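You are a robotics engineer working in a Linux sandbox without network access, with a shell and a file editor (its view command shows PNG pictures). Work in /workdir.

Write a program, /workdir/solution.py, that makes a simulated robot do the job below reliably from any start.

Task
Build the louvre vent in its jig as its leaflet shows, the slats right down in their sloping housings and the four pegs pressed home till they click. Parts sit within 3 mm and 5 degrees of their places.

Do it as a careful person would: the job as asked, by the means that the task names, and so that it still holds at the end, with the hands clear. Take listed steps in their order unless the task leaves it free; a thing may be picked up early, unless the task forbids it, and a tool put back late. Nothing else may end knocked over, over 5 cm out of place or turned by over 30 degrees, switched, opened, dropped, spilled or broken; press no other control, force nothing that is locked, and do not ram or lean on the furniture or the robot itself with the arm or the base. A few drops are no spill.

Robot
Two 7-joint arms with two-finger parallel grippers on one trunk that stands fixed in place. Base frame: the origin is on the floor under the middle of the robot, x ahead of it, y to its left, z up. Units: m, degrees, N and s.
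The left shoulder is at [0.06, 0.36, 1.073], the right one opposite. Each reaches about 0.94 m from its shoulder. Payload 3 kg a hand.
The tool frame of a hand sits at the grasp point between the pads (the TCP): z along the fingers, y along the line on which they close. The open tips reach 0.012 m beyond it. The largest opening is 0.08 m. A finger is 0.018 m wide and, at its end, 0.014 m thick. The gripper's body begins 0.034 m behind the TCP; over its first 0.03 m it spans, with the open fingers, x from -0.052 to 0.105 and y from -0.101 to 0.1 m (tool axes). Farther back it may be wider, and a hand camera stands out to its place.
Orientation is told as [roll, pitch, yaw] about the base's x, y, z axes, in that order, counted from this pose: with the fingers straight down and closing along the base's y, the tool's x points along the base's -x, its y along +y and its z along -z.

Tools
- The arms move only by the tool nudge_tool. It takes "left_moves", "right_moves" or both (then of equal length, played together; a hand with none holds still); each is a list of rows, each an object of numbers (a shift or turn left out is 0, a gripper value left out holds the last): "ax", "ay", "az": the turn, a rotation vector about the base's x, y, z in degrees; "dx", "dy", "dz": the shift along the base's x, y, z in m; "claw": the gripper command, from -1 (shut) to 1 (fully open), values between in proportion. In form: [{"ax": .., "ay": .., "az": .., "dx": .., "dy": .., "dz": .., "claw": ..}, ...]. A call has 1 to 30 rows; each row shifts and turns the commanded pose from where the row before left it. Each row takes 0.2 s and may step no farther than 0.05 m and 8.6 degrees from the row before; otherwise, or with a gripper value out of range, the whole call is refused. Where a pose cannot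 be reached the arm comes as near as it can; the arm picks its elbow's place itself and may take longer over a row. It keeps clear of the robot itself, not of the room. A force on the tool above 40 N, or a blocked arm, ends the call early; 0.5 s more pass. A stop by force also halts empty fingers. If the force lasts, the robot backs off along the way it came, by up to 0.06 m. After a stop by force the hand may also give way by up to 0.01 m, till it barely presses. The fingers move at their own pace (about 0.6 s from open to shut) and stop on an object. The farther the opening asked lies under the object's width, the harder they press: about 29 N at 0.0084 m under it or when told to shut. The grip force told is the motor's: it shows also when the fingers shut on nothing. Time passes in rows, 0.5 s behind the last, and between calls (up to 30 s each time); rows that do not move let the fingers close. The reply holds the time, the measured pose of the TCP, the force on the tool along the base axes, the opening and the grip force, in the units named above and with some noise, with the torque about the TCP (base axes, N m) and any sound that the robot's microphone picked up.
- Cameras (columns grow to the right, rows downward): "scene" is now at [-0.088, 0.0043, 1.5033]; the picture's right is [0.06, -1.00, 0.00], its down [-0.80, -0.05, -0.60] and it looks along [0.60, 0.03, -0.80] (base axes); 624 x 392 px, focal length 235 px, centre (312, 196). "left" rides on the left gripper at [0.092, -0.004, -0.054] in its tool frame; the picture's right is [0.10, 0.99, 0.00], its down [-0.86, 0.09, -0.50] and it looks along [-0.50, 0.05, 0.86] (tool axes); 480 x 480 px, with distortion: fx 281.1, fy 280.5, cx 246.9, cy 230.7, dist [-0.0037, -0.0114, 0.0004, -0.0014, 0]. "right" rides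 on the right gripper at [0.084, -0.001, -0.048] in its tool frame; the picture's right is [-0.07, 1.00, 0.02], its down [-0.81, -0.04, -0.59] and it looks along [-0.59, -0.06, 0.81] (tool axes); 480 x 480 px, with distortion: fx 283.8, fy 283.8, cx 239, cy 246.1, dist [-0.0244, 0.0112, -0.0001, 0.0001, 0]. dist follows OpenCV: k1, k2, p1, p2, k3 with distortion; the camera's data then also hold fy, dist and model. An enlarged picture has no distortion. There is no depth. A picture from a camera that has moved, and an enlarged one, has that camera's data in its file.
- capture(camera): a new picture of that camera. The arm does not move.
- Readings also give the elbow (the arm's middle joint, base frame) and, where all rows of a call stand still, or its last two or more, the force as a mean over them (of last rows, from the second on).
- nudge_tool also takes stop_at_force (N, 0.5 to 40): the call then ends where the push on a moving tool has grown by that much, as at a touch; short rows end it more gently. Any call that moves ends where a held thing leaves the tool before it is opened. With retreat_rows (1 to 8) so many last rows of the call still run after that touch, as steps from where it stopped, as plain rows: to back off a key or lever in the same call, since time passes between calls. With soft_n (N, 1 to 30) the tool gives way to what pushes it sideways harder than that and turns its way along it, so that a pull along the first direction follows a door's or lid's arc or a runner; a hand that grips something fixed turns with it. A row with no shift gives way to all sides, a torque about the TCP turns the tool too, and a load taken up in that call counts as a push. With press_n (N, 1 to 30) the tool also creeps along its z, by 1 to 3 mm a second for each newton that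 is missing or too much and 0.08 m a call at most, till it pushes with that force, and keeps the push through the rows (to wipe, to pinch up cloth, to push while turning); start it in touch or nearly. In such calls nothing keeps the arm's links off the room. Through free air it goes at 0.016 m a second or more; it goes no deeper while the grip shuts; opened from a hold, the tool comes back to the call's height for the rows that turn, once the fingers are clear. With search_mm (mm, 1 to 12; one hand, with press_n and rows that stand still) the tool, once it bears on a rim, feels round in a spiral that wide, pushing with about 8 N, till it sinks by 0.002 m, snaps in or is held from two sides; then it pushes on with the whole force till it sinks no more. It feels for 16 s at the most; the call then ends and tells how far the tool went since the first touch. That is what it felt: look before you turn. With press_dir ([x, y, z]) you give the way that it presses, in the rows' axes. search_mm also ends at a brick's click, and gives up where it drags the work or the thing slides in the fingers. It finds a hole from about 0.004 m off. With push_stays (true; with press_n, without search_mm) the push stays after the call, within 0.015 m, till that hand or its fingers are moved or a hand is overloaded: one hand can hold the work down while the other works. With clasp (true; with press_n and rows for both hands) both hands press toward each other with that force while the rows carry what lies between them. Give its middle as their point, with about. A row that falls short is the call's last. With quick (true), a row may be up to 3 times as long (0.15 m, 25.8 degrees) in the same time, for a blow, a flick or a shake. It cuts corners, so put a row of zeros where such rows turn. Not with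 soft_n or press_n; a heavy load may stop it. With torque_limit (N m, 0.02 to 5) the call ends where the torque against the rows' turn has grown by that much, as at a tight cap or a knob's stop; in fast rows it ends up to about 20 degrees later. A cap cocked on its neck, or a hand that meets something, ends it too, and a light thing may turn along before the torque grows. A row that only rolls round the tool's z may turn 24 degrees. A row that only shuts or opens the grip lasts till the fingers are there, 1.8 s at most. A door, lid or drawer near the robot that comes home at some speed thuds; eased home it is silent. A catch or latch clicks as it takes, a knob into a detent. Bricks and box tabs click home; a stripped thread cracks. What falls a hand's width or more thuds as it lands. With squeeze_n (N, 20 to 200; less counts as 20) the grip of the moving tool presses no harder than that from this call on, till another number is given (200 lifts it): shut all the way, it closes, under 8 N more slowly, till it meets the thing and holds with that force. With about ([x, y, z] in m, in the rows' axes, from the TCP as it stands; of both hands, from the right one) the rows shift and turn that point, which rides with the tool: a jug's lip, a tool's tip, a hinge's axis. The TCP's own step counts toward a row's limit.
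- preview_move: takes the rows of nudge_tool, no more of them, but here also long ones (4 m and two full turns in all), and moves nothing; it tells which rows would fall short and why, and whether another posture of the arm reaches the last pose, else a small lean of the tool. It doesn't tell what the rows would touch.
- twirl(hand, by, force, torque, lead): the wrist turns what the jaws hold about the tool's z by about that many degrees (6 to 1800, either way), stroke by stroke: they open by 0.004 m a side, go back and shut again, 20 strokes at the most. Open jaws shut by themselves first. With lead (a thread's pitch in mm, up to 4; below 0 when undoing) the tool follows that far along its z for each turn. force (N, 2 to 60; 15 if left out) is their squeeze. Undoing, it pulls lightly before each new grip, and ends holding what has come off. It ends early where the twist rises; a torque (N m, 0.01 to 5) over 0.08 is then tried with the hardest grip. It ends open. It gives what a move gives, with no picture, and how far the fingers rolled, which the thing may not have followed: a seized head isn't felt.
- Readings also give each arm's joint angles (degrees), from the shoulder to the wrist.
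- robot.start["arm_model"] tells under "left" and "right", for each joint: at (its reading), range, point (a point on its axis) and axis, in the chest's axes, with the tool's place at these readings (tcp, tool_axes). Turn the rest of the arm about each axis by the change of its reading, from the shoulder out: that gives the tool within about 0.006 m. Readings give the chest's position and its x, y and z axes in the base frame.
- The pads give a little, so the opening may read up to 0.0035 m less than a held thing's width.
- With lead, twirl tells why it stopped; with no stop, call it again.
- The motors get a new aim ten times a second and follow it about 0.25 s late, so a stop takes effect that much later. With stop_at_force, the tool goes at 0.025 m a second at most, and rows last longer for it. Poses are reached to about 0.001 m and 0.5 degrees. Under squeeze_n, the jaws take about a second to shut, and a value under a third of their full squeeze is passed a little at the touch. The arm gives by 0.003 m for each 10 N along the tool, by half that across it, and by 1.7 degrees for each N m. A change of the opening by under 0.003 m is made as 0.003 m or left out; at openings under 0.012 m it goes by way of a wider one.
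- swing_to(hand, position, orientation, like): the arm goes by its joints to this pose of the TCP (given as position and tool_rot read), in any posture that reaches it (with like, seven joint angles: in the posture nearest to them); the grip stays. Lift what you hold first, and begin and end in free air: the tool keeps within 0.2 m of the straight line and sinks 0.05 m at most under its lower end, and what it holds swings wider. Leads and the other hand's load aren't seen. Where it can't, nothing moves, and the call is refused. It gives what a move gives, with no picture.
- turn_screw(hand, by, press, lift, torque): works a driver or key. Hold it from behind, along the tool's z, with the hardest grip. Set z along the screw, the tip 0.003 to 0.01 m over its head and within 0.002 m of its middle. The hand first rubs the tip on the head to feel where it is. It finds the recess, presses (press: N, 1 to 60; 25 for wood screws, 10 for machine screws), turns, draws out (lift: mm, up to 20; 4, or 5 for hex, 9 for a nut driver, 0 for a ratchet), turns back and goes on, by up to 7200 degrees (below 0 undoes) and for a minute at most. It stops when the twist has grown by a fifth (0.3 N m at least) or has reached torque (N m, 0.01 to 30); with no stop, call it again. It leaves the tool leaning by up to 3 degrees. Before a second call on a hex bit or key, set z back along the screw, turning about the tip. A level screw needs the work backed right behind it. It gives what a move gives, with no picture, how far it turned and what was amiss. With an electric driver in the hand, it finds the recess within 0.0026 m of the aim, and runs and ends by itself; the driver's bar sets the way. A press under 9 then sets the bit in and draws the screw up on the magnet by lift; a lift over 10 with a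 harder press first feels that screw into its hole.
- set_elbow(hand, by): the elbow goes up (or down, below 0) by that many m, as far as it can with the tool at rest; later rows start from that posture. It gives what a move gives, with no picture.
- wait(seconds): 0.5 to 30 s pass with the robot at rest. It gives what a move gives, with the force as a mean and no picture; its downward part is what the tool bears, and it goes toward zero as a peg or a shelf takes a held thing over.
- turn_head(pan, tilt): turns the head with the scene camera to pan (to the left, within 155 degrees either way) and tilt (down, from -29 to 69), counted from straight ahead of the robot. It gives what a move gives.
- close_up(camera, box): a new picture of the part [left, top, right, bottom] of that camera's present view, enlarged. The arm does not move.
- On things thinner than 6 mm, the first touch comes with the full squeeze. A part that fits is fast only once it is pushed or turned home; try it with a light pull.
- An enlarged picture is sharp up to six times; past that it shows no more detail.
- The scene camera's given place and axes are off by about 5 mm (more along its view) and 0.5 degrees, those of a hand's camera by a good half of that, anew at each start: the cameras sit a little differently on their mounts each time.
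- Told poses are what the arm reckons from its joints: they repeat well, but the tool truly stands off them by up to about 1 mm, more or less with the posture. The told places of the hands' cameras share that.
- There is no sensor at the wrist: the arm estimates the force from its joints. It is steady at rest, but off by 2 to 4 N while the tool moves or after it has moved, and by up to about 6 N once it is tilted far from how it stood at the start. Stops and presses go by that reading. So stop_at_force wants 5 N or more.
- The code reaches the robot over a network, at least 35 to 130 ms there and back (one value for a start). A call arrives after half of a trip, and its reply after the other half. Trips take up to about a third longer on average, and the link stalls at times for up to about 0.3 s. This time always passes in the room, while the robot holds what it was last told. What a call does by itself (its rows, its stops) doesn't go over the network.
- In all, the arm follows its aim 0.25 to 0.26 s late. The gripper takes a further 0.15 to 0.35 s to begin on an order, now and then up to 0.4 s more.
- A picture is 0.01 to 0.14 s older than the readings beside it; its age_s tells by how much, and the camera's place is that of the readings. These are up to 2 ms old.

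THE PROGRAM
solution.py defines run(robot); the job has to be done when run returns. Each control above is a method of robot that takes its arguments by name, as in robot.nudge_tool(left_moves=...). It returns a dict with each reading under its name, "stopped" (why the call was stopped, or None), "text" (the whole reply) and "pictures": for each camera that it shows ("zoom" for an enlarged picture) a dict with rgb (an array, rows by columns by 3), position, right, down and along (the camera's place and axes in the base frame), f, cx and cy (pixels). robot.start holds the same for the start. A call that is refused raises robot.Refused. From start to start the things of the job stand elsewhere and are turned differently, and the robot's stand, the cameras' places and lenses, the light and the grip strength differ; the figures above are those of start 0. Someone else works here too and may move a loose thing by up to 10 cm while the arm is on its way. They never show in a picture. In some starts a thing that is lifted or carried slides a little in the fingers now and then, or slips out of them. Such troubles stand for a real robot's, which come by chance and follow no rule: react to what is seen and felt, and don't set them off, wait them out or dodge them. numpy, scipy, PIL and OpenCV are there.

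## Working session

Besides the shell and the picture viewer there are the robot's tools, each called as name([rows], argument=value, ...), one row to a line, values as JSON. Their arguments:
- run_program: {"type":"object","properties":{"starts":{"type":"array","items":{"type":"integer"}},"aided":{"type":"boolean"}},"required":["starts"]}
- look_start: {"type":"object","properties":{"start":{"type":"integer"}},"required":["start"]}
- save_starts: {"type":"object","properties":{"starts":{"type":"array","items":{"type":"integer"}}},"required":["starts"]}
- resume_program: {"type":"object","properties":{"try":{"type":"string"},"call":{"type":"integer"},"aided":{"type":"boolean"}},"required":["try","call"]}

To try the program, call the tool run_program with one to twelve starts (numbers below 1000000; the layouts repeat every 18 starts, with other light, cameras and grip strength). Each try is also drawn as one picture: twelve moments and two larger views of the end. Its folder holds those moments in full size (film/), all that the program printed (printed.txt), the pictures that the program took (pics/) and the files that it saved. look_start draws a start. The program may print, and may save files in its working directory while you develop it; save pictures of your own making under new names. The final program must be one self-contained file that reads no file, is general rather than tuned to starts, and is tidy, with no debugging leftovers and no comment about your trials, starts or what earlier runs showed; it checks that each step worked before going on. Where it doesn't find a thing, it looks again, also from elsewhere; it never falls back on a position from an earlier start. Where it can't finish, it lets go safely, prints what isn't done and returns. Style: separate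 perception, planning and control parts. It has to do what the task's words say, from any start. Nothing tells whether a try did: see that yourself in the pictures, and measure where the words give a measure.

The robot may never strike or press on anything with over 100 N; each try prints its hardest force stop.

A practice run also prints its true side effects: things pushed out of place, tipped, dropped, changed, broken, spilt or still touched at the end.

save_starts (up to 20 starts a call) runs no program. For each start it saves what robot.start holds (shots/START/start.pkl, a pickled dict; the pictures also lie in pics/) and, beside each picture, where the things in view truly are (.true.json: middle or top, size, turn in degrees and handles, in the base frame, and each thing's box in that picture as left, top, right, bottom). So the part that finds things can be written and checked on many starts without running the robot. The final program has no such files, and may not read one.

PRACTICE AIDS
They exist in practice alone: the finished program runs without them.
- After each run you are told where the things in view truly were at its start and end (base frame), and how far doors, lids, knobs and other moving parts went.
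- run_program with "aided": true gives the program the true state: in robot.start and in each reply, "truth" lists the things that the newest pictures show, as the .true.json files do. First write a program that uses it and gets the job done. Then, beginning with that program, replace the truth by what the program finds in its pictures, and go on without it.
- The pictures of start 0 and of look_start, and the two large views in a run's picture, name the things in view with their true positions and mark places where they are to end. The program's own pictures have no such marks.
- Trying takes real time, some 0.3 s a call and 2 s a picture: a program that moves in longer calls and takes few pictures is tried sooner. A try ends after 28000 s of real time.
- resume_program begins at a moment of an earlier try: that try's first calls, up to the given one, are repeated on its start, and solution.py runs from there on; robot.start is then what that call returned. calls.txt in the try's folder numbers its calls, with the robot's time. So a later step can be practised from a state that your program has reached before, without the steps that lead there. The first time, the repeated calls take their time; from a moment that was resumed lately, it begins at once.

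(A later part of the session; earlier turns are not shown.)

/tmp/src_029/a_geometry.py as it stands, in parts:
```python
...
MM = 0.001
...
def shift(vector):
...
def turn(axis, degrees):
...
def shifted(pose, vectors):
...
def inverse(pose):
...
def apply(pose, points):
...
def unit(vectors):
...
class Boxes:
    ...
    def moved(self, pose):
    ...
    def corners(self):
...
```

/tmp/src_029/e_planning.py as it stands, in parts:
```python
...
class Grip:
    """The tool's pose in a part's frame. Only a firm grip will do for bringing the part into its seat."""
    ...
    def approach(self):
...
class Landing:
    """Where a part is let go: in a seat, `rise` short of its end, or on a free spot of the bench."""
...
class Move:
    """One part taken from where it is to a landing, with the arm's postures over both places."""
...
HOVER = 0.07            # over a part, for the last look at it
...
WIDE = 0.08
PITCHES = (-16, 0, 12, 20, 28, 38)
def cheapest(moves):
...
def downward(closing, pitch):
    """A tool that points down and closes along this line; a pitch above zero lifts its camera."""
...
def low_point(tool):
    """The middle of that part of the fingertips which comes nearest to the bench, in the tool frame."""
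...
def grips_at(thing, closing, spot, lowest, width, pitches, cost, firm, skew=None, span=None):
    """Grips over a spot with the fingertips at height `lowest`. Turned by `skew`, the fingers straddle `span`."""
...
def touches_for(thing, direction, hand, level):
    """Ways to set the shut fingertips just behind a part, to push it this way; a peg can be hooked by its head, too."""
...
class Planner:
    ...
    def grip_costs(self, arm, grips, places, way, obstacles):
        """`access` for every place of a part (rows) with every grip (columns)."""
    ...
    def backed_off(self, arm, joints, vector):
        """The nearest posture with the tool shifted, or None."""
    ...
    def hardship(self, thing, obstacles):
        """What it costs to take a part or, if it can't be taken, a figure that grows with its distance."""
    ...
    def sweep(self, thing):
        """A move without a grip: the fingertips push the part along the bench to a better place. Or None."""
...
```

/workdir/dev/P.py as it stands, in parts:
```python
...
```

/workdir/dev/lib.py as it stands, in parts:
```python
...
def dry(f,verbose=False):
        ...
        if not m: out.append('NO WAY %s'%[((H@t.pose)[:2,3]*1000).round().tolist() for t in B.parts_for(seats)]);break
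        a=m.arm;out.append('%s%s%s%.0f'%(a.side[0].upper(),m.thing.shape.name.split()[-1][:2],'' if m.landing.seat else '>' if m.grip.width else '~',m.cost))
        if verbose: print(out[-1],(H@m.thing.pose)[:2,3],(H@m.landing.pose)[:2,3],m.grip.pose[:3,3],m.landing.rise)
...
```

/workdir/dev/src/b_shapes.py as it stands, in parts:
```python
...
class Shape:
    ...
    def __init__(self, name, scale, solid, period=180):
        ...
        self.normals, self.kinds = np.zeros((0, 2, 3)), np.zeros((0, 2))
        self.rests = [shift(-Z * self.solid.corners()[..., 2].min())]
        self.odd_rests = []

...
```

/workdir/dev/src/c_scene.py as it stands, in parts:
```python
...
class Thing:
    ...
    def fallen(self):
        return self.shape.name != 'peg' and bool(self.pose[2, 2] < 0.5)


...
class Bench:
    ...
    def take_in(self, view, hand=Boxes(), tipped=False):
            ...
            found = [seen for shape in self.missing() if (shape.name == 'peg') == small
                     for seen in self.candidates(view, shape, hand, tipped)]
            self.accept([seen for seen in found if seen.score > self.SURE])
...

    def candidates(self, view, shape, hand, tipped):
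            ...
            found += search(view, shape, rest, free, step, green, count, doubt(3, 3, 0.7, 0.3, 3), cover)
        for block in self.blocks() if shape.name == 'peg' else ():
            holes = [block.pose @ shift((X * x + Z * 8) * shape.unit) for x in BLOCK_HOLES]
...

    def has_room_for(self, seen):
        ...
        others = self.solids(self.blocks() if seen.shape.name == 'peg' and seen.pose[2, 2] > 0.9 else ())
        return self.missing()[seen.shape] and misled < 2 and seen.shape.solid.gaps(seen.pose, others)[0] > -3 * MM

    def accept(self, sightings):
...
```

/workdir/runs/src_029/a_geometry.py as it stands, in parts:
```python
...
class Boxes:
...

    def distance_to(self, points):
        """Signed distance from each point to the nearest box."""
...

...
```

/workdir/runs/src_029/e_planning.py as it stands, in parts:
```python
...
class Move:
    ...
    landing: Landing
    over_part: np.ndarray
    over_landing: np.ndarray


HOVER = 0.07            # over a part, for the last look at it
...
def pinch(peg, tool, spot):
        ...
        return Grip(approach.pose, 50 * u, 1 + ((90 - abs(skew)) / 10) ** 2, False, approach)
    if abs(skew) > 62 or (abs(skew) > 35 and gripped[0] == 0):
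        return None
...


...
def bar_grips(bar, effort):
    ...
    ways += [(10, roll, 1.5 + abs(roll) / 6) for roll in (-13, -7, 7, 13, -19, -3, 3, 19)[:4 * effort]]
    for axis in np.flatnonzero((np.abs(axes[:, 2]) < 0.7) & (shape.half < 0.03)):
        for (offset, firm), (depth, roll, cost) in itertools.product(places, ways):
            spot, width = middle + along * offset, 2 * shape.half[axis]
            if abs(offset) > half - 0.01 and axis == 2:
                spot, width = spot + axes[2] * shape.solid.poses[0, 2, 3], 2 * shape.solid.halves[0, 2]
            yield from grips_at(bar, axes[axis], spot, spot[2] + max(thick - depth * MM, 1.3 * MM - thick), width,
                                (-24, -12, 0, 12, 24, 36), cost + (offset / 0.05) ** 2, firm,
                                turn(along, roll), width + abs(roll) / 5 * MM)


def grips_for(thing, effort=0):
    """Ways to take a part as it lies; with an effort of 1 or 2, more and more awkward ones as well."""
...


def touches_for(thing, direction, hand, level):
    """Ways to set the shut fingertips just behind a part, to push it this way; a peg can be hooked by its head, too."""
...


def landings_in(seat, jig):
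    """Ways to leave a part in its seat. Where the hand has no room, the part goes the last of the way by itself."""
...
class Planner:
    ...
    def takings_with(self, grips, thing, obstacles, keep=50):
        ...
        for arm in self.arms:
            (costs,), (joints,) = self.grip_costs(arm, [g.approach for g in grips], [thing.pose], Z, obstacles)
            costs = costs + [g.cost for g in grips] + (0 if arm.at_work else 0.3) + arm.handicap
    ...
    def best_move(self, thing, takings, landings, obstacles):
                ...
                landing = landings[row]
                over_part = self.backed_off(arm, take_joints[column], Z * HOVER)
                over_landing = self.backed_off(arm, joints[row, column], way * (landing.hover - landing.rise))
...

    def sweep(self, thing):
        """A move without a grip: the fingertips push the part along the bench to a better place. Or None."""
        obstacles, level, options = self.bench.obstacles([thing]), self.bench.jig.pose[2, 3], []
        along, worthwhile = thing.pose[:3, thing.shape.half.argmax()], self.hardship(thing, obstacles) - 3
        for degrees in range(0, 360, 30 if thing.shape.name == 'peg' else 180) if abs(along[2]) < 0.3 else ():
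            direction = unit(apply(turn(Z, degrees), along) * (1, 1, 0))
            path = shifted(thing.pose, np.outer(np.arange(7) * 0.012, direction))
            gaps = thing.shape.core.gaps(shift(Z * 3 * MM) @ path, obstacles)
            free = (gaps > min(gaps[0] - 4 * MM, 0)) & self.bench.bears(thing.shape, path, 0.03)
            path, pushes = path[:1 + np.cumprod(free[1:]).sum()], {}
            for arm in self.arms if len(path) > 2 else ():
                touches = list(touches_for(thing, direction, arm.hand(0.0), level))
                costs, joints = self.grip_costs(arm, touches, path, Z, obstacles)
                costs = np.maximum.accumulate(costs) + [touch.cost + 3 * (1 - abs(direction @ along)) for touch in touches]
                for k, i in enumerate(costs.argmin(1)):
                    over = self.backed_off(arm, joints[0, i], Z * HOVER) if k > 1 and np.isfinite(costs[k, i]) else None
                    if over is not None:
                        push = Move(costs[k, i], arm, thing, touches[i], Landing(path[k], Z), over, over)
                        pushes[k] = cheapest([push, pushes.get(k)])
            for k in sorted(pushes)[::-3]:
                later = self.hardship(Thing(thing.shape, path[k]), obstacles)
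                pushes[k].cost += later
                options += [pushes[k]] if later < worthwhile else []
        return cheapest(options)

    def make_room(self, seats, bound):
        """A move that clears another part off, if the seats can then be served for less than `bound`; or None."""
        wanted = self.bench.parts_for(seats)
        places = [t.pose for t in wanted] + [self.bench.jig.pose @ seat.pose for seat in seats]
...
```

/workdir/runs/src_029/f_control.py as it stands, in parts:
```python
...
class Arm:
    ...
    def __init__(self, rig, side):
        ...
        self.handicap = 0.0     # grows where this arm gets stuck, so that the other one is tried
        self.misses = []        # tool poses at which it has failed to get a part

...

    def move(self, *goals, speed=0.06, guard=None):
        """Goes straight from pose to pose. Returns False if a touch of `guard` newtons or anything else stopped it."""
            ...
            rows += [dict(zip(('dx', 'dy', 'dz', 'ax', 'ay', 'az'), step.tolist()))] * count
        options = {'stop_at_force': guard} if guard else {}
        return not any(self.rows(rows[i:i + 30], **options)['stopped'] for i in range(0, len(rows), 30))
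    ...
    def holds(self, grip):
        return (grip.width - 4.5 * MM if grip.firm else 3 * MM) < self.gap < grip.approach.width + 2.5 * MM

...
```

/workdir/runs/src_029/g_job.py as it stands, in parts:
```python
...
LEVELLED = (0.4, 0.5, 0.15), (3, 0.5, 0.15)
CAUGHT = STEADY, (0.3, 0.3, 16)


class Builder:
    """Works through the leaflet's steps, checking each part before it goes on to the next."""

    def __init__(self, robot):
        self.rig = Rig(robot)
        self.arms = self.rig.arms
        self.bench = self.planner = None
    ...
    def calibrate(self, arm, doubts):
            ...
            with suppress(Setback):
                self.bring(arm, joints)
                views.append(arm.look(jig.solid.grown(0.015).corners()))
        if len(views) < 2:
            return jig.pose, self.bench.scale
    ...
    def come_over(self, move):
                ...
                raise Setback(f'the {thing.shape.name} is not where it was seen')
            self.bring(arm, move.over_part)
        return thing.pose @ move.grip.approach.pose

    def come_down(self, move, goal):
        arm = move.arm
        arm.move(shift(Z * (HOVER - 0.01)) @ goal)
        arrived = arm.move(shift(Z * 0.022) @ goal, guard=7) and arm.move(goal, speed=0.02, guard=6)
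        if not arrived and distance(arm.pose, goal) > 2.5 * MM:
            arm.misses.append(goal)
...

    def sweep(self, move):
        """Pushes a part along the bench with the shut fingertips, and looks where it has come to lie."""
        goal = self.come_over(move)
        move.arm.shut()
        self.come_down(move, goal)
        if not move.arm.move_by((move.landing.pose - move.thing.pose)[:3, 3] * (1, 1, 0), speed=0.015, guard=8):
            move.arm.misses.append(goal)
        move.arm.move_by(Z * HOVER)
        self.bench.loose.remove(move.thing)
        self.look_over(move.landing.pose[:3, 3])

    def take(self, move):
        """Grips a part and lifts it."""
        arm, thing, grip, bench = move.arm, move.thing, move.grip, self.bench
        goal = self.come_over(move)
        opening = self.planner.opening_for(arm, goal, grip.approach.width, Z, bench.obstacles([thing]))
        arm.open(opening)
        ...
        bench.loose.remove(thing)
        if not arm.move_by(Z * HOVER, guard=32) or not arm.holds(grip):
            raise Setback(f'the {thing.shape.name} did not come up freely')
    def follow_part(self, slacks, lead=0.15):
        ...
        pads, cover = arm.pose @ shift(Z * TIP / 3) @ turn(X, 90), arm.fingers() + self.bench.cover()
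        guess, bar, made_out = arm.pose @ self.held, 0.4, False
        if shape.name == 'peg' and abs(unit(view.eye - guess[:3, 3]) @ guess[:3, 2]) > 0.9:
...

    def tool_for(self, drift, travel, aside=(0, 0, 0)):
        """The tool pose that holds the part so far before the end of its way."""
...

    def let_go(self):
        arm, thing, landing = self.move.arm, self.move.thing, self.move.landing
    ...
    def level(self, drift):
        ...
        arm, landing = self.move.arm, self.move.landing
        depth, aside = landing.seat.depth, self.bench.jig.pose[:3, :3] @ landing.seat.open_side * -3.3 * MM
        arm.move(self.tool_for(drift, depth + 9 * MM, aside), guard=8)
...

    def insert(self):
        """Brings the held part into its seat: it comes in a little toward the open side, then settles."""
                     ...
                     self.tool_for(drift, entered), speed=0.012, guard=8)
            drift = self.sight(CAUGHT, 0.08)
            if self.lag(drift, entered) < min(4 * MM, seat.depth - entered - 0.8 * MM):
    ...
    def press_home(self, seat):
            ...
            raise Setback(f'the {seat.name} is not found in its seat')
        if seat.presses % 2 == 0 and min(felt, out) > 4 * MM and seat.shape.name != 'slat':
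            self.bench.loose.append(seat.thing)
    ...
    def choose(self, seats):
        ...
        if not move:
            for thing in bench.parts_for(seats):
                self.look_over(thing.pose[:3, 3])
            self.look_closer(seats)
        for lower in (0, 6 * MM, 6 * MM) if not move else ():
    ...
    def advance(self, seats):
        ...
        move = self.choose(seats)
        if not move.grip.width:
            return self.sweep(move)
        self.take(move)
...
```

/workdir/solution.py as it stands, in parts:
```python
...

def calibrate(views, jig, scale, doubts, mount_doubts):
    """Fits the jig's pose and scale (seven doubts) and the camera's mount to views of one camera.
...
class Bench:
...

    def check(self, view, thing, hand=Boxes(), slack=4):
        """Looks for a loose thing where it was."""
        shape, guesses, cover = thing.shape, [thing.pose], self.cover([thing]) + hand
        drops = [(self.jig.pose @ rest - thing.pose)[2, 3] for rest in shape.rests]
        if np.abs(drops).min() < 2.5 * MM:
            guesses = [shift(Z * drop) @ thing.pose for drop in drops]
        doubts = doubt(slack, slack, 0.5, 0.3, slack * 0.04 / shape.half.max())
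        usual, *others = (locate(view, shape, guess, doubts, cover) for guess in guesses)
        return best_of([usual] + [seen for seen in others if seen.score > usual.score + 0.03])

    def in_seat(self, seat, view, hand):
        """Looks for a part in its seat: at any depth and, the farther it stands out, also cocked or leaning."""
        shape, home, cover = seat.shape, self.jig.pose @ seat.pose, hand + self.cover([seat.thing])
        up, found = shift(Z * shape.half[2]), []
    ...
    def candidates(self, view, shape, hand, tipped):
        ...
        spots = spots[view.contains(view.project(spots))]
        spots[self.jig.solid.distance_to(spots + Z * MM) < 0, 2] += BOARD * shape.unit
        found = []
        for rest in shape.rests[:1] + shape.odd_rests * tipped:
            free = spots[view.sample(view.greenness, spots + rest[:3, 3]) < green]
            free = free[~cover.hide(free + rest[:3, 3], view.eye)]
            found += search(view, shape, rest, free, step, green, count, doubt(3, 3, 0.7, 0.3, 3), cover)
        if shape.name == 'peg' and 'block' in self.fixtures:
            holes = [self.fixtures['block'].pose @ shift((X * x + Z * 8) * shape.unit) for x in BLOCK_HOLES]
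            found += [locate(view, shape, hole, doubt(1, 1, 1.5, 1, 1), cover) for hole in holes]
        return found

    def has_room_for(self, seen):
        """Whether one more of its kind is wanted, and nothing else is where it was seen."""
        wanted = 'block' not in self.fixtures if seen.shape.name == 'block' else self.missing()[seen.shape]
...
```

```bash
cd /workdir/dev && python3 - <<'E'
from ed import *
# --- way of a leaning thing
rep('''        return self.shape.name != 'peg' and bool(self.pose[2, 2] < 0.5)
''','''        return self.shape.name != 'peg' and bool(self.pose[2, 2] < 0.7)

    @property
    def across(self):
        """The short axis that lies most nearly level."""
        return int((np.abs(self.pose[2, :3]) + (self.shape.half == self.shape.half.max())).argmin())

    @property
    def way(self):
        """Whence fingers can slide down its sides: from straight above, unless it leans."""
        sides = self.pose[:3, self.across] * (self.shape.name != 'peg')
        return unit(Z - sides * sides[2])
''')
between("    for axis in np.flatnonzero((np.abs(axes[:, 2]) < 0.7)","def grips_for",'''    for (offset, firm), (depth, roll, cost) in itertools.product(places, ways):
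        spot, width = middle + along * offset, 2 * shape.half[bar.across]
        if abs(offset) > half - 0.01 and bar.across == 2:
            spot, width = spot + axes[2] * shape.solid.poses[0, 2, 3], 2 * shape.solid.halves[0, 2]
        yield from grips_at(bar, axes[bar.across], spot, spot[2] + max(thick - depth * MM, 1.3 * MM - thick), width,
                            (-24, -12, 0, 12, 24, 36), cost + (offset / 0.05) ** 2, firm,
                            turn(along, roll), width + abs(roll) / 5 * MM)


''')
rep("[g.approach for g in grips], [thing.pose], Z, obstacles)","[g.approach for g in grips], [thing.pose], thing.way, obstacles)")
rep("self.backed_off(arm, take_joints[column], Z * HOVER)","self.backed_off(arm, take_joints[column], thing.way * HOVER)")
rep('''            self.bring(arm, joints)
            arm.open(WIDE)
            seen = bench.check''','''            self.bring(arm, joints, thing.way)
            arm.open(WIDE)
            seen = bench.check''')
rep('''            self.bring(arm, move.over_part)
''','''            self.bring(arm, move.over_part, thing.way)
''')
between("        arm = move.arm\n        arm.move(shift(Z * (HOVER - 0.01)) @ goal)","        if not arrived and",'''        arm, way = move.arm, move.thing.way
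        arm.move(shift(way * (HOVER - 0.01)) @ goal)
        arrived = arm.move(shift(way * 0.022) @ goal, guard=7) and arm.move(goal, speed=0.02, guard=6)
''')
rep("grip.approach.width, Z, bench.obstacles([thing]))","grip.approach.width, thing.way, bench.obstacles([thing]))")
rep("if not arm.move_by(Z * HOVER, guard=32)","if not arm.move_by(thing.way * HOVER, guard=32)")
rep(" > 4 * MM and seat.shape.name != 'slat':"," > 4 * MM:")

# --- sweeps
rep('''    over_part: np.ndarray
    over_landing: np.ndarray
''','''    over_part: np.ndarray
    over_landing: np.ndarray
    track: np.ndarray = None    # shifts along the bench, if the part is swept there and not carried
''')
between("def touches_for(","def landings_in",'''def touches_behind(thing, direction, hand, level):
    """Ways to set the shut fingertips just behind a part, to push it this way; a peg can be hooked by its head, too."""
    across, targets = np.cross(Z, direction), [(thing.solid, thing.pose[:3, 3], 1.3 * MM, 2 * MM, 15, 0)]
    if thing.shape.name == 'peg' and thing.pose[:3, 2] @ direction > 0.95:
        head = thing.shape.core[::2].moved(thing.pose)
        targets.append((head, head.poses[0, :3, 3], 11.2 * thing.shape.unit, 4 * MM, 5, 2))
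    for solid, middle, height, overlap, step, extra in targets:
        tools, costs = [], []
        for degrees, pitch in itertools.product(range(0, 360, step), (*PITCHES, 44)):
            tool = turn(Z, degrees) @ downward(across, pitch)
            tool = shift(middle - direction * (thing.shape.half.max() + 0.03)) @ tool @ shift(-low_point(tool))
            tool[2, 3] = level + height + np.abs(tool[2, :3]) @ (9 * MM, 0, TIP)
            breadth = np.abs(across @ tool[:3, :2]) @ (9 * MM - abs(pitch) / 6 * MM, 14 * MM) - overlap
            for aside in np.linspace(-1, 1, 7) if breadth > 0 else ():
                tools.append(shift(across * aside * breadth) @ tool)
                costs.append(extra + (pitch / 40) ** 2 + 2 * aside ** 2 + 3 * abs(np.sin(np.radians(2 * degrees))))
        tools = np.array(tools)
        for _ in range(6):
            gaps = hand.gaps(tools, solid)
            tools[:, :3, 3] += np.outer(gaps - 1.5 * MM, direction)
        for tool, cost, gap in zip(tools, costs, gaps):
            if 0 < gap < 5 * MM:
                yield Grip(inverse(thing.pose) @ tool, 0.0, cost, False)


def touches_on(bar):
    """Ways to set the shut fingertips on a bar that lies flat, to draw it along by friction."""
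    along = bar.pose[:3, bar.shape.half.argmax()]
    top = bar.pose[:3, 3] + Z * bar.shape.half.min()
    for degrees, pitch, offset in itertools.product(range(0, 360, 30), (0, 15), (-0.025, 0, 0.025)):
        tool = turn(Z, degrees) @ downward(unit(np.cross(Z, along)), pitch)
        pose = shift(top + along * offset) @ tool @ shift(-low_point(tool))
        yield Grip(inverse(bar.pose) @ pose, 0.0, pitch / 10 + abs(offset) * 40, False)


def track_for(thing, direction, obstacles):
    """The shifts of a part that is swept this way; it gives way sideways to what it brushes, and stops at the rest."""
    swerves = np.outer((0, 1, -1, 2, -2, 3, -3, 4, -4), np.cross(Z, direction)) * (5 if thing.fallen else 1) * MM
    raised, track = shift(Z * 1.5 * MM) @ thing.pose, [np.zeros(3)]
    least = min(thing.shape.core.gaps(raised, obstacles)[0] - 0.5 * MM, MM)
    for _ in range(11 if thing.fallen else 7):
        onward = track[-1] + direction * 0.012 + swerves
        free = thing.shape.core.gaps(shifted(raised, onward), obstacles) > least
        if not free.any():
            break
        track.append(onward[free.argmax()])
    return np.array(track)


''')
between("    def sweep(self, thing):","    def make_room",'''    def sweep(self, thing):
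        """A move without a grip: the fingertips slide the part along the bench to a better place. Or None."""
        obstacles, level, options = self.bench.obstacles([thing]), thing.shape.core.moved(thing.pose).bottom(), []
        along, worthwhile = thing.pose[:3, thing.shape.half.argmax()], self.hardship(thing, obstacles) - 3
        for degrees in range(0, 360, 30 if thing.pose[2, 2] < 0.7 else 180) if abs(along[2]) < 0.3 else ():
            direction = unit(apply(turn(Z, degrees), along) * (1, 1, 0))
            track, sweeps = track_for(thing, direction, obstacles), {}
            path = shifted(thing.pose, track)
            path = path[:1 + np.cumprod(self.bench.bears(thing.shape, path, 0.02)[1:]).sum()]
            for arm in self.arms if len(path) > 2 else ():
                touches = list(touches_on(thing) if thing.fallen else touches_behind(thing, direction, arm.hand(0), level))
                costs, joints = self.grip_costs(arm, touches, path[:1], Z, obstacles)
                costs = costs[0] + [touch.cost + 3 * (1 - abs(direction @ along)) for touch in touches]
                chosen = [i for i in np.argsort(costs)[:60] if np.isfinite(costs[i])]
                onward = np.maximum.accumulate(self.grip_costs(arm, [touches[i] for i in chosen], path, Z, obstacles)[0])
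                for k, totals in enumerate(costs[chosen] + onward - onward[0]) if chosen else ():
                    best = chosen[totals.argmin()]
                    over = self.backed_off(arm, joints[0, best], Z * HOVER)
                    if k > 1 and over is not None and np.isfinite(totals.min()):
                        move = Move(totals.min(), arm, thing, touches[best], Landing(path[k], Z), over, over, track[1:k + 1])
                        sweeps[k] = cheapest([move, sweeps.get(k)])
            for k in sorted(sweeps)[::-3]:
                later = self.hardship(Thing(thing.shape, path[k]), obstacles)
                sweeps[k].cost += later
                options += [sweeps[k]] if later < worthwhile else []
        return cheapest(options)

''')
rep('''    def distance_to(self, points):''','''    def bottom(self):
        return self.corners()[..., 2].min()

    def distance_to(self, points):''')
rep("self.rests = [shift(-Z * self.solid.corners()[..., 2].min())]","self.rests = [shift(-Z * self.solid.bottom())]")
between("    def sweep(self, move):","    def take(self",'''    def sweep(self, move):
        """Slides a part along the bench with the shut fingertips, and looks where it has come to lie."""
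        arm, goal = move.arm, self.come_over(move)
        arm.shut()
        self.come_down(move, goal)
        if move.thing.fallen:
            arm.press(DRAG_FORCE, 1.0)
        force = {'press': DRAG_FORCE} if move.thing.fallen else {'guard': 10}
        arm.move(*shifted(goal, move.track + Z * (arm.pose - goal)[2, 3]), speed=0.015, **force)
        arm.misses.append(goal)
        arm.move_by(Z * HOVER)
        self.bench.loose.remove(move.thing)
        self.look_over(move.landing.pose[:3, 3])

''')
rep("        if not move.grip.width:\n","        if move.track is not None:\n")
rep("def move(self, *goals, speed=0.06, guard=None):","def move(self, *goals, speed=0.06, guard=None, press=None):")
rep("options = {'stop_at_force': guard} if guard else {}","options = {'stop_at_force': guard} if guard else {'press_n': press} if press else {}")
rep("# tool poses at which it has failed to get a part","# tool poses that haven't got it a part, and aren't worth a second try")
rep("abs(skew) > 62 or","abs(skew) > 48 or")
rep("return (grip.width - 4.5 * MM if grip.firm else 3 * MM) < self.gap < grip.approach.width + 2.5 * MM",
    "return grip.width - 4.5 * MM < self.gap < grip.approach.width + 2.5 * MM if grip.firm else self.gap > 3 * MM")

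# --- E
rep('''            for thing in bench.parts_for(seats):
                bench.forget(thing)
''','''            bench.loose = [thing for thing in bench.loose if thing not in bench.parts_for(seats)]
''')

# --- slat entry
rep('''CAUGHT = STEADY, (0.3, 0.3, 16)
''','''CAUGHT = STEADY, (0.3, 0.3, 16)

# The way into a seat: mm before its mouth, toward its open side and lengthwise, and degrees cocked. A slat goes in
# one end first, and is laid against the housing's end and lower wall before it passes the overhanging upper lip.
PLAIN_ENTRY = (2, 1.1, 0, 0), (-3, 1.1, 0, 0), (-6, 0, 0, 0), (-14, 0, 0, 0)
SLAT_ENTRY = ((5, 1.7, -1.8, 2.5), (-1.3, 1.7, -1.8, 2.5), (-1.3, 1.7, 1.4, 2.5), (-4.3, 1.7, 1.4, 0),
              (-4.3, -1.4, 0, 0), (-11, -1.4, 0, 0), (-14, -0.2, 0, 0))
DRAG_FORCE = 8
''')
between("    def tool_for(self","    def let_go",'''    def tool_for(self, drift, travel, aside=0.0, lengthwise=0.0, cock=0.0):
        """The tool pose that holds the part so far before the end of its way."""
        landing = self.move.landing
        offset = landing.way * (travel - landing.rise)
        if aside:
            offset += self.bench.jig.pose[:3, :3] @ landing.seat.open_side * aside
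        return drift @ shift(offset) @ landing.pose @ shift(X * lengthwise) @ turn(Y, cock) @ inverse(self.held)

''')
rep("depth, aside = landing.seat.depth, self.bench.jig.pose[:3, :3] @ landing.seat.open_side * -3.3 * MM","depth, aside = landing.seat.depth, -3.3 * MM")
between("    def insert(self):","            drift = self.sight(CAUGHT, 0.08)",'''    def enter(self, drift, dodge):
        """Eases the held part through its seat's mouth, at first off the mark by `dodge`. Returns how far it is to go."""
        landing, seat, poses = self.move.landing, self.move.landing.seat, []
        for out, aside, lengthwise, cock in SLAT_ENTRY if seat.shape.name == 'slat' else PLAIN_ENTRY:
            travel = max(seat.depth + out * MM, landing.rise)
            poses.append(shift(dodge * np.clip((out + 9) / 6, 0, 1))
                         @ self.tool_for(drift, travel, aside * MM, lengthwise * MM, cock))
        self.move.arm.move(poses[0], speed=0.012, guard=8)
        self.move.arm.move(*poses[1:], speed=0.008, guard=12 if seat.shape.name == 'slat' else 8)
        return travel

    def insert(self):
        """Brings the held part into its seat, and lets go once it is seen to have gone in."""
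        drift = self.carry()
        arm, landing, seat = self.move.arm, self.move.landing, self.move.landing.seat
        mouth, sideways = seat.depth + 4 * MM, (self.bench.jig.pose @ seat.pose)[:3, :2]
        for dodge in ((0, 0), (0, 0), (1, 0), (-1, 0), (0, 1), (0, -1)):
            arm.move(self.tool_for(drift, mouth + 10 * MM, MM), guard=8)
            if seat.shape.name == 'slat':
                self.level(drift)
            arm.move(self.tool_for(drift, mouth, MM), guard=8)
            drift = self.sight(LEVELLED if seat.shape.name == 'slat' else CARRIED)
            entered = self.enter(drift, sideways @ dodge * (2 * MM if seat.shape.name == 'peg' else MM))
''')
rep("arm.pose @ self.held, 0.4, False","arm.pose @ self.held, 0.55, False")
s=open('lib.py').read()
s=s.replace("'>' if m.grip.width else '~'","'>' if m.track is None else '~'")
s+='''
def combs(b):
    """adds the rack to an old state"""
    B=b.bench
    if any(h.shape.name=='comb' for h in B.holders): return b
    sh=next(x for x in B.holder_shapes if x.name=='comb')
    B.holders+=[Thing(sh,B.jig.pose@shift((.2145+s*.05*B.scale,.029,0))) for s in (1,-1)]
    c=(inverse(B.jig.pose)@B.clutter.poses)[:,:3,3]
    B.clutter=B.clutter[~((c[:,0]<.3)&(c[:,1]>-.07))]
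    B.clutter=B.clutter.moved(shift(Z*(B.jig.pose[2,3]-B.clutter.bottom()))); return b
_state=state
state=lambda *a: combs(_state(*a))
'''
open('lib.py','w').write(s)
E
cat > /tmp/a.py <<'E'
for r,n in (('029_start7',644),('029_start5',658),('029_start12',278)):
    b,m=show(S(r,n))
    if m and m.track is not None:
        H=inverse(b.bench.jig.pose);T=H@m.thing.pose@m.grip.pose
        print((m.track@H[:3,:3].T*1000).round()[:,:2].tolist(),Rotation.from_matrix(T[:3,:3]*(-1,1,-1)).as_euler('xyz',degrees=True).round(),T[:3,3])
E
./R < /tmp/a.py
```

```text
12.8s ('peg', 'left', 208.0, 0.0, array([ 0.266, -0.079]), array([ 0.18 , -0.079]))
[[-12.0, 0.0], [-25.0, -0.0], [-37.0, 0.0], [-49.0, 0.0], [-61.0, -0.0], [-74.0, 0.0], [-86.0, 0.0]] [  0.  38. 158.] [ 0.265 -0.07   0.027]
15.2s ('peg', 'right', 12.6, 0.0, array([ 0.273, -0.134]), array([ 0.189, -0.132]))
[[-12.0, 0.0], [-24.0, 1.0], [-36.0, 1.0], [-48.0, 2.0], [-60.0, 2.0], [-72.0, 2.0], [-84.0, 3.0]] [   0.   38. -162.] [ 0.269 -0.144  0.026]
5.0s None
```

```bash
cd /workdir/dev && cat > /tmp/a.py <<'E'
dry(S('029_start7',644),True)
b=state(S('029_start12',278));B=b.bench;P=b.planner;H=inverse(B.jig.pose)
t=[t for t in B.loose if t.fallen][0];O=B.obstacles([t]);print(H@t.pose)
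along=t.pose[:3,0]
for d in range(0,360,30):
    D=unit(apply(turn(Z,d),along)*(1,1,0));tr=track_for(t,D,O);print(d,(H[:3,:3]@D).round(1),len(tr),(H[:3,:3]@tr[-1]*1000).round())
for a in b.arms: print(np.sort(P.grip_costs(a,list(touches_on(t)),[t.pose],Z,O)[0][0])[:5])
E
./R < /tmp/a.py
```

```text
Lpe~208 [ 0.266 -0.079] [ 0.18  -0.079] [-0.021 -0.009  0.002] 0.0
Lpe~10 [ 0.18  -0.079] [ 0.144 -0.082] [-0.014 -0.006 -0.042] 0.0
Rpe>6 [ 0.144 -0.082] [ 0.1  -0.17] [-0.008 -0.001  0.025] 0.0
Rpe2 [ 0.1  -0.17] [-0.071 -0.091] [-0.008  0.     0.02 ] 0.018464159863270165
park 0.33 Lpe~208 Lpe~10 Rpe>6 Rpe2 | left 0
[[-0.006  0.003  1.     0.13 ]
 [ 1.    -0.001  0.006  0.028]
 [ 0.001  1.    -0.003  0.004]
 [ 0.     0.     0.     1.   ]]
0 [-0.  1.  0.] 3 [-0. 24.  0.]
30 [-0.5  0.9  0. ] 3 [-8. 23.  0.]
60 [-0.9  0.5  0. ] 2 [-10.   6.   0.]
90 [-1. -0. -0.] 1 [0. 0. 0.]
120 [-0.9 -0.5 -0. ] 3 [-11. -29.  -0.]
150 [-0.5 -0.9 -0. ] 4 [ -9. -36.  -0.]
180 [ 0. -1. -0.] 4 [  0. -36.  -0.]
210 [ 0.5 -0.9 -0. ] 4 [  1. -41.  -0.]
240 [ 0.9 -0.5 -0. ] 3 [  4. -42.  -0.]
270 [1. 0. 0.] 1 [0. 0. 0.]
300 [0.9 0.5 0. ] 2 [ 3. 19.  0.]
330 [0.5 0.9 0. ] 3 [ 3. 26.  0.]
[0.001 0.002 0.003 0.003 0.003]
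[inf inf inf inf inf]
```

```bash
cd /workdir/dev && python3 - <<'E'
from ed import *
rep('''def calibrate(views, jig''','''def locate_propped(view, seen, cover):
    """Fits a part near a poor sighting, as if it lay propped on something: higher or lower, rolled and sloping."""
    shape, middle, along = seen.shape, seen.pose[:3, 3], seen.pose[:3, seen.shape.half.argmax()]
    across = unit(np.cross(Z, along))
    steps = np.array(list(itertools.product(range(-18, 19, 6), range(-12, 13, 3), range(-8, 9, 4)))) * MM
    places = middle + steps @ (unit(view.eye - middle), across, along)
    poses = np.concatenate([shifted(turn(across, slope) @ turn(along, roll) @ frame(seen.pose[:3, :3]), places)
                            for slope in range(-28, 29, 7) for roll in ([0] if shape.name == 'peg' else range(-45, 46, 15))])
    scores = rough_scores(view, shape, thinned(np.arange(len(shape.points)), 150), poses,
                          2.5 * MM + 1.5 * view.pixel_size(middle))
    return [locate(view, shape, poses[i], doubt(2, 2, 4, 5, 2), cover) for i in distinct(poses, scores, 6, 5 * MM, 360)]


def calibrate(views, jig''')
between("    def check(self, view, thing","    def in_seat",'''    def check(self, view, thing, hand=Boxes(), slack=4):
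        """Looks for a loose thing where it was: as it usually rests, unless it clearly fits better otherwise."""
        shape, cover, turned = thing.shape, self.cover([thing]) + hand, slack * 0.04 / thing.shape.half.max()
        propped = locate(view, shape, thing.pose, doubt(slack, slack, slack / 2, slack / 2, turned), cover)
        drops = [(self.jig.pose @ rest - thing.pose)[2, 3] for rest in shape.rests]
        if np.abs(drops).min() > 2.5 * MM:
            return propped
        usual, *others = (locate(view, shape, shift(Z * drop) @ thing.pose, doubt(slack, slack, 0.5, 0.3, turned), cover)
                          for drop in drops)
        resting = best_of([usual] + [seen for seen in others if seen.score > usual.score + 0.03])
        return propped if propped.score > resting.score + 0.08 else resting

''')
between("        spots[self.jig.solid.distance_to(spots + Z * MM) < 0, 2] +=","        for block in self.blocks()",'''        found = []
        for rest, height in itertools.product(shape.rests[:1] + shape.odd_rests, (0, 0.016, 0.046)) if tipped else [
                (shape.rests[0], 0)]:
            middles = spots + rest[:3, 3] + Z * height
            middles = middles[view.sample(view.greenness, middles) < green]
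            middles = middles[~cover.hide(middles, view.eye)]
            middles = middles[self.solids().distance_to(middles) < shape.half.max()] if height else middles
            found += search(view, shape, rest, middles - rest[:3, 3], step, green, count, doubt(3, 3, 0.7, 0.3, 3), cover)
        if tipped and found:
            likeliest = distinct(np.array([s.pose for s in found]), np.array([s.score for s in found]), 6, 0.015, 180)
            found += [seen for i in likeliest if found[i].score < self.SURE for seen in locate_propped(view, found[i], cover)]
''')
rep('''        return self.missing()[seen.shape] and misled < 2 and seen.shape.solid.gaps(seen.pose, others)[0] > -3 * MM
''','''        gap = seen.shape.solid.gaps(seen.pose, others + BENCH.moved(self.jig.pose))[0]
        return self.missing()[seen.shape] and misled < 2 and gap > -3.5 * MM
''')
E
cat > drop.py <<'E'

# ---- stress: the first carry to each seat is dropped somewhere on its way
_dropped=set(); _rng=None
@_wrap(Builder,'travel')
def _(old,self,arm,joints):
    global _rng
    m=self.move
    _rng=_rng or np.random.default_rng(int(abs(self.rig.robot.start['left_position'][0])*1e4))
    if m and m.arm is arm and m.landing.seat and m.landing.seat.name not in _dropped and any(w in m.landing.seat.name for w in DROP):
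        _dropped.add(m.landing.seat.name)
        goal=self.planner.route(arm,joints,arm.hand()+m.thing.shape.solid.moved(self.held))[0]
        f=_rng.uniform(0.02,0.95); arm.swing(arm.joints,arm.joints+(goal-arm.joints)*f); arm.open(arm.gap+.008)
        LOG('#%d FORCED DROP'%_S['n'],f,_tw(inverse(self.bench.jig.pose)@arm.pose@self.held)); arm.shut()
        raise Setback('forced drop',0)
    return old(self,arm,joints)
E
echo "DROP=('slat',)" > /tmp/d.py; ./RS 029_start14 122 >/dev/null; cat drop.py /tmp/d.py >> ../solution.py; ./RS 029_start14 122 <(cat drop.py /tmp/d.py)
```

```text
2409 ../solution.py
call 122
```

```bash
cd /workdir/dev && python3 - <<'E'
from ed import *
rep("for seen in self.candidates(view, shape, hand, tipped)]","for seen in self.candidates(view, shape, hand, tipped and shape not in self.holder_shapes)]")
E
cat > /tmp/t.py <<'E'
def test(b):
    for step in b.bench.steps[:5]: b.work_through(step)
E
./RS 029_start14 122 /tmp/t.py
```

```text
2395 ../solution.py
call 122
```

resume_program(try="029_start14", call=122, aided=true)

```text
start 14: the program ran to its end; ended at 446 s after 188 calls; force stops 0; side effects: none; picture: runs/038_start14/film.png
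truly, at the start (base frame, m): left stile middle [0.318, 0.177, 0.731], turned 12.0 degrees; lapped rail middle [0.476, -0.06, 0.731], turned -23.0 degrees; right stile middle [0.467, 0.102, 0.731], turned 172.0 degrees; lapped rail middle [0.702, -0.007, 0.731], turned -95.0 degrees; cedar slat middle [0.801, 0.084, 0.734], turned -6.0 degrees; cedar slat middle [0.803, 0.127, 0.734], turned -4.0 degrees; cedar slat middle [0.81, 0.152, 0.734], turned -3.0 degrees; cedar slat middle [0.807, 0.196, 0.734], turned -3.0 degrees; oak peg middle [0.622, -0.044, 0.716], turned -11.0 degrees; oak peg middle [0.792, -0.043, 0.716], turned 167.0 degrees; oak peg middle [0.747, -0.064, 0.716], turned 167.0 degrees; oak peg middle [0.855, -0.038, 0.716], turned -161.0 degrees; louvre vent leaflet middle [0.623, 0.327, 0.838], turned -4.0 degrees; brass bathroom bolt middle [0.935, -0.035, 0.732], turned -3.0 degrees; manifold leaflet middle [0.617, 0.554, 0.838], turned 177.0 degrees; silver tubular latch middle [1.025, -0.044, 0.733], turned -3.0 degrees
truly, at the end (base frame, m): left stile middle [0.523, 0.117, 0.743], turned -3.0 degrees; lapped rail middle [0.476, -0.06, 0.731], turned -23.0 degrees; right stile middle [0.663, 0.109, 0.743], turned -3.0 degrees; lapped rail middle [0.702, -0.007, 0.731], turned -95.0 degrees; cedar slat middle [0.595, 0.163, 0.745], turned -3.0 degrees; cedar slat middle [0.591, 0.097, 0.745], turned -3.0 degrees; cedar slat middle [0.593, 0.13, 0.745], turned -3.0 degrees; cedar slat middle [0.59, 0.063, 0.745], turned -3.0 degrees; oak peg middle [0.622, -0.044, 0.716], turned -11.0 degrees; oak peg middle [0.792, -0.043, 0.716], turned 167.0 degrees; oak peg middle [0.747, -0.064, 0.716], turned 167.0 degrees; oak peg middle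 [0.855, -0.038, 0.716], turned -161.0 degrees; louvre vent leaflet middle [0.623, 0.327, 0.838], turned -4.0 degrees; brass bathroom bolt middle [0.935, -0.035, 0.732], turned -3.0 degrees; brass thumbturn middle [0.945, 0.185, 0.732], turned 12.0 degrees; silver tubular latch middle [1.025, -0.044, 0.733], turned -3.0 degrees
left 6
```

```bash
cd /workdir && W=150 dev/L 14 | grep -v -E 'level|take '
```

```text
/workdir/runs/038_start14
#122 PLAN 2s left slat [0.21 -0.02] -> slat 4 cost 0.95 grip [1 0 17] w8 s0 tilts [12 41] rise 8
 #135 sight [83 83 83] [87] drift [0.3 0.1 0.1] at [0.2 0.2 60.4 0 0 -0.1] F [2 -1 -1]
 #142 sight [84 82] [89] drift [0.3 0.2 0] at [0.2 -1.1 41.3 0 0 0.4] F [1 2 -3]
 #146 sight [90 90] [71] drift [0 0 -0.1] at [0 -0.3 22.4 0.2 -0.2 -0.2] F [1 1 -2]
 #155 inspect slat 4 [76 88] out 0.58 [0 -0.3 -0.5 0.7 -0.1 0.1]
 #163 inspect slat 4 [77 87] out 1.12 [-0.1 -0.2 -0.8 0.3 -0.3 -0.1]
slat 4 felt 0.5 seen 1.1
#163 PLAN 1s left slat [0.22 0.05] -> slat 3 cost 3.5 grip [-22 0 17] w8 s0 tilts [12 41] rise 23
 #179 sight [74 80 82] [83] drift [0.1 0.7 0] at [0.2 0.5 45.9 -0.2 -0.1 -0.1] F [3 0 -1]
 #186 sight [73 82] [88] slid [-0.6 0 -0.7 0 0 0] drift [0.2 0.7 0.1] at [-0.7 -0.4 25.2 -0.2 0 0] F [2 0 -2]
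 #190 sight [79 79] [78] drift [0.2 0.5 -0.2] at [0.3 -0.1 7.3 0 0 0] F [1 2 -1]
 #199 inspect slat 3 [83 89] out 0.42 [0 -0.2 -0.3 -1.2 0.1 -0.1]
 #207 inspect slat 3 [81 88] out 0.61 [-0.4 -0.2 -0.4 -1.4 -0.1 -0.1]
slat 3 felt 0.1 seen 0.6
#207 PLAN 1s left slat [0.21 0.03] -> slat 2 cost 0.66 grip [11 0 16] w8 s0 tilts [0 40] rise 8
 #221 sight [69 69 89] [75] slid [4.8 0 -0.1 0 -0.2 0] drift [0.3 0.5 0] at [-3.7 0.6 61.4 0 -0.2 -0.1] F [1 0 -2]
 #228 sight [89 89] [75] drift [0 0.4 0.1] at [-0.1 -1 40.5 0.4 0 -0.3] F [0 0 -2]
 #232 sight [89 90] [70] drift [0.2 0.5 0.2] at [1.2 0 21.5 0.1 0.1 0.1] F [2 0 -2]
 #241 inspect slat 2 [77 91] out 1.42 [0.3 -0.1 0.2 0.3 1 0.1]
 #249 inspect slat 2 [75 90] out 1.19 [0.3 -0.1 0.1 0.3 0.9 0.1]
slat 2 felt 0.1 seen 1.2
#249 PLAN 1s left slat [0.21 0.09] -> [-0.2 0.01] cost 6.38 grip [-63 0 21] w8 s0 tilts [12 12] rise 0
   #266 nudge_tool row 6 (left hand): F changed by as much as was asked; the c []
#268 PLAN 1s left slat [-0.2 0.01] -> slat 1 cost 0.82 grip [0 0 16] w8 s0 tilts [0 40] rise 8
 #282 sight [84 84 85] [73] drift [-0.3 0.4 0.2] at [-0.6 0.5 60.7 0 0.3 -0.1] F [0 0 -2]
 #289 sight [80 80] [76] drift [-0.2 0.7 0.1] at [-0.2 -1.1 40.3 0 -0.1 -0.3] F [3 1 -1]
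 #293 sight [80 81] [73] drift [-0.4 0.6 0.2] at [0.2 -0.3 21.7 -0.2 -0.3 0.1] F [1 -2 0]
 #302 inspect slat 1 [72 89] out 0.6 [0.1 -0.1 0.1 0.2 0.4 0.1]
 #310 inspect slat 1 [74 89] out 0.68 [0.2 -0.1 0 0.2 0.5 0.1]
slat 1 felt 0.1 seen 0.7
```

```bash
cd /workdir/dev && ./RS 029_start14 122 <(cat drop.py /tmp/d.py /tmp/t.py)
```

```text
2411 ../solution.py
call 122
```

resume_program(try="029_start14", call=122, aided=true)

```text
start 14: the program ran to its end; ended at 651 s after 279 calls; force stops 0; side effects: the hand isn't clear of louvre stile0; picture: runs/039_start14/film.png
truly, at the start (base frame, m): left stile middle [0.318, 0.177, 0.731], turned 12.0 degrees; lapped rail middle [0.476, -0.06, 0.731], turned -23.0 degrees; right stile middle [0.467, 0.102, 0.731], turned 172.0 degrees; lapped rail middle [0.702, -0.007, 0.731], turned -95.0 degrees; cedar slat middle [0.801, 0.084, 0.734], turned -6.0 degrees; cedar slat middle [0.803, 0.127, 0.734], turned -4.0 degrees; cedar slat middle [0.81, 0.152, 0.734], turned -3.0 degrees; cedar slat middle [0.807, 0.196, 0.734], turned -3.0 degrees; oak peg middle [0.622, -0.044, 0.716], turned -11.0 degrees; oak peg middle [0.792, -0.043, 0.716], turned 167.0 degrees; oak peg middle [0.747, -0.064, 0.716], turned 167.0 degrees; oak peg middle [0.855, -0.038, 0.716], turned -161.0 degrees; louvre vent leaflet middle [0.623, 0.327, 0.838], turned -4.0 degrees; brass bathroom bolt middle [0.935, -0.035, 0.732], turned -3.0 degrees; manifold leaflet middle [0.617, 0.554, 0.838], turned 177.0 degrees; silver tubular latch middle [1.025, -0.044, 0.733], turned -3.0 degrees
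truly, at the end (base frame, m): left stile middle [0.524, 0.117, 0.743], turned -3.0 degrees; lapped rail middle [0.476, -0.06, 0.731], turned -23.0 degrees; right stile middle [0.663, 0.109, 0.743], turned -3.0 degrees; lapped rail middle [0.702, -0.008, 0.731], turned -95.0 degrees; cedar slat middle [0.779, 0.095, 0.726], turned -4.0 degrees; cedar slat middle [0.748, 0.085, 0.733], turned -12.0 degrees; cedar slat middle [0.596, 0.163, 0.745], turned -3.0 degrees; cedar slat middle [0.807, 0.196, 0.734], turned -3.0 degrees; oak peg middle [0.559, -0.041, 0.716], turned 134.0 degrees; oak peg middle [0.792, -0.043, 0.716], turned 167.0 degrees; oak peg middle [0.747, -0.064, 0.716], turned 167.0 degrees; oak peg middle [0.855, -0.038, 0.716], turned -161.0 degrees; louvre vent leaflet middle [0.623, 0.327, 0.838], turned -4.0 degrees; brass bathroom bolt middle [0.935, -0.035, 0.732], turned -3.0 degrees
Setback: forced drop.
Setback: the fingers met something on their way to the slat.
Setback: the fingers met something on their way to the slat.
Setback: forced drop.
Setback: the fingers did not get the slat.
Setback: the slat is not where it was seen.
Setback: the fingers did not get the slat.
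Setback: the fingers did not get the slat.
Setback: the slat is not where it was seen.
Setback: the fingers did not get the slat.
Setback: the fingers did not get the slat.
Setback: the fingers did not get the slat.
Setback: the fingers did not get the slat.
Stopped the slat 3 could not be fitted
left 9
```

```bash
cd /workdir && W=150 dev/L 14 | grep -v -E 'level|sight|inspect'
```

```text
/workdir/runs/039_start14
#122 PLAN 2s left slat [0.21 -0.02] -> slat 4 cost 0.95 grip [1 0 17] w8 s0 tilts [12 41] rise 8
 #131 take 0.74 [0.1 0.3 -0.2 0 0.3 0] gap 7.6
#133 FORCED DROP 0.27 [179.8 -19.4 94.5 3.8 -7.6 177.2]
#134 SETBACK forced drop
#143 take_in 21s missing {'comb': 1}
#143 PLAN 2s left slat [0.22 0.05] -> slat 4 cost 3.73 grip [11 0 16] w8 s0 tilts [0 40] rise 8
   #152 nudge_tool row 4 (left hand): F changed by as much as was asked; the c []
 #152 take 0.76 [0.7 0.4 -0.3 0 0.3 0.1] gap 13
#152 SETBACK the fingers met something on their way to the slat
#161 take_in 0s missing {'comb': 1}
#161 PLAN 3s left slat [0.21 0.05] -> slat 4 cost 3.9 grip [11 0 16] w8 s0 tilts [0 40] rise 8
   #170 nudge_tool row 4 (left hand): F changed by as much as was asked; the c []
 #170 take 0.77 [-0.4 0.4 -0.1 0 0.1 0] gap 13
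#170 SETBACK the fingers met something on their way to the slat
#179 take_in 0s missing {'comb': 1}
#179 PLAN 2s left slat [0.21 0.05] -> slat 4 cost 3.99 grip [-22 0 17] w8 s0 tilts [12 41] rise 8
 #192 take 0.74 [-0.6 0.3 -0.2 0 -0.2 0.1] gap 7.6
slat 4 felt 0.6 seen 0.7
#224 PLAN 1s left slat [0.21 0.03] -> slat 3 cost 2.01 grip [-33 0 17] w8 s0 tilts [12 41] rise 23
 #234 take 0.67 [-0.2 0.4 0.5 0 0.6 0] gap 7.6
#236 FORCED DROP 0.51 [155.2 5.4 101.4 5.9 -15.4 179]
#237 SETBACK forced drop
#245 take_in 6s missing {}
#245 PLAN 2s left slat [-0.02 -0.11] -> slat 3 cost 1.51 grip [1 0 17] w8 s0 tilts [12 40] rise 18
 #255 take 0.84 [7.1 1.6 0.1 -0.3 0.5 0.2] gap 22
#255 SETBACK the fingers did not get the slat
#263 take_in 0s missing {}
#263 PLAN 2s left slat [-0.03 -0.11] -> slat 3 cost 1.55 grip [1 0 16] w8 s0 tilts [3 40] rise 23
 #270 take 0.59 [0 0 0 0 0 0] gap 79.9
#270 SETBACK the slat is not where it was seen
#278 take_in 5s missing {}
#278 PLAN 2s left slat [-0.02 -0.11] -> slat 3 cost 1.5 grip [1 0 17] w8 s0 tilts [12 40] rise 18
 #291 take 0.91 [-12.2 -2.1 2.6 0.5 2.6 -0.3] gap 22
#291 SETBACK the fingers did not get the slat
#299 take_in 17s missing {}
#299 PLAN 2s left slat [-0.01 -0.11] -> slat 3 cost 1.58 grip [-10 0 16] w8 s0 tilts [2 40] rise 23
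 #309 take 0.81 [0.8 2.6 -3.1 2.3 1.8 0.1] gap 22
#309 SETBACK the fingers did not get the slat
#317 take_in 0s missing {}
#317 PLAN 2s right slat [-0.02 -0.11] -> slat 3 cost 1.68 grip [1 0 16] w8 s0 tilts [2 40] rise 18
 #323 take 0.51 [0 0 0 0 0 0] gap 79.9
#323 SETBACK the slat is not where it was seen
#330 take_in 6s missing {}
#330 PLAN 2s left slat [-0.03 -0.11] -> slat 3 cost 1.55 grip [12 0 17] w8 s0 tilts [12 40] rise 18
 #344 take 0.63 [-0.9 -2.4 0.4 0.3 2.3 -0.3] gap 22
#344 SETBACK the fingers did not get the slat
#352 take_in 19s missing {}
#352 PLAN 2s right slat [-0.03 -0.11] -> slat 3 cost 1.7 grip [1 0 16] w8 s0 tilts [1 40] rise 23
 #365 take 0.76 [-4.7 -2.3 0.1 0.5 -0.6 -0.4] gap 22
#365 SETBACK the fingers did not get the slat
#373 take_in 0s missing {}
#373 PLAN 2s right slat [-0.02 -0.11] -> slat 3 cost 1.69 grip [2 0 16] w8 s0 tilts [2 40] rise 23
 #383 take 0.67 [4.6 2.5 -0.8 0.2 0.7 0.4] gap 22
#383 SETBACK the fingers did not get the slat
#391 take_in 0s missing {}
#391 PLAN 2s left slat [-0.03 -0.11] -> slat 3 cost 1.76 grip [24 0 16] w8 s0 tilts [2 40] rise 23
 #401 take 0.66 [1.8 2.1 -0.7 0.9 -0.8 0.1] gap 22
#401 SETBACK the fingers did not get the slat
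```

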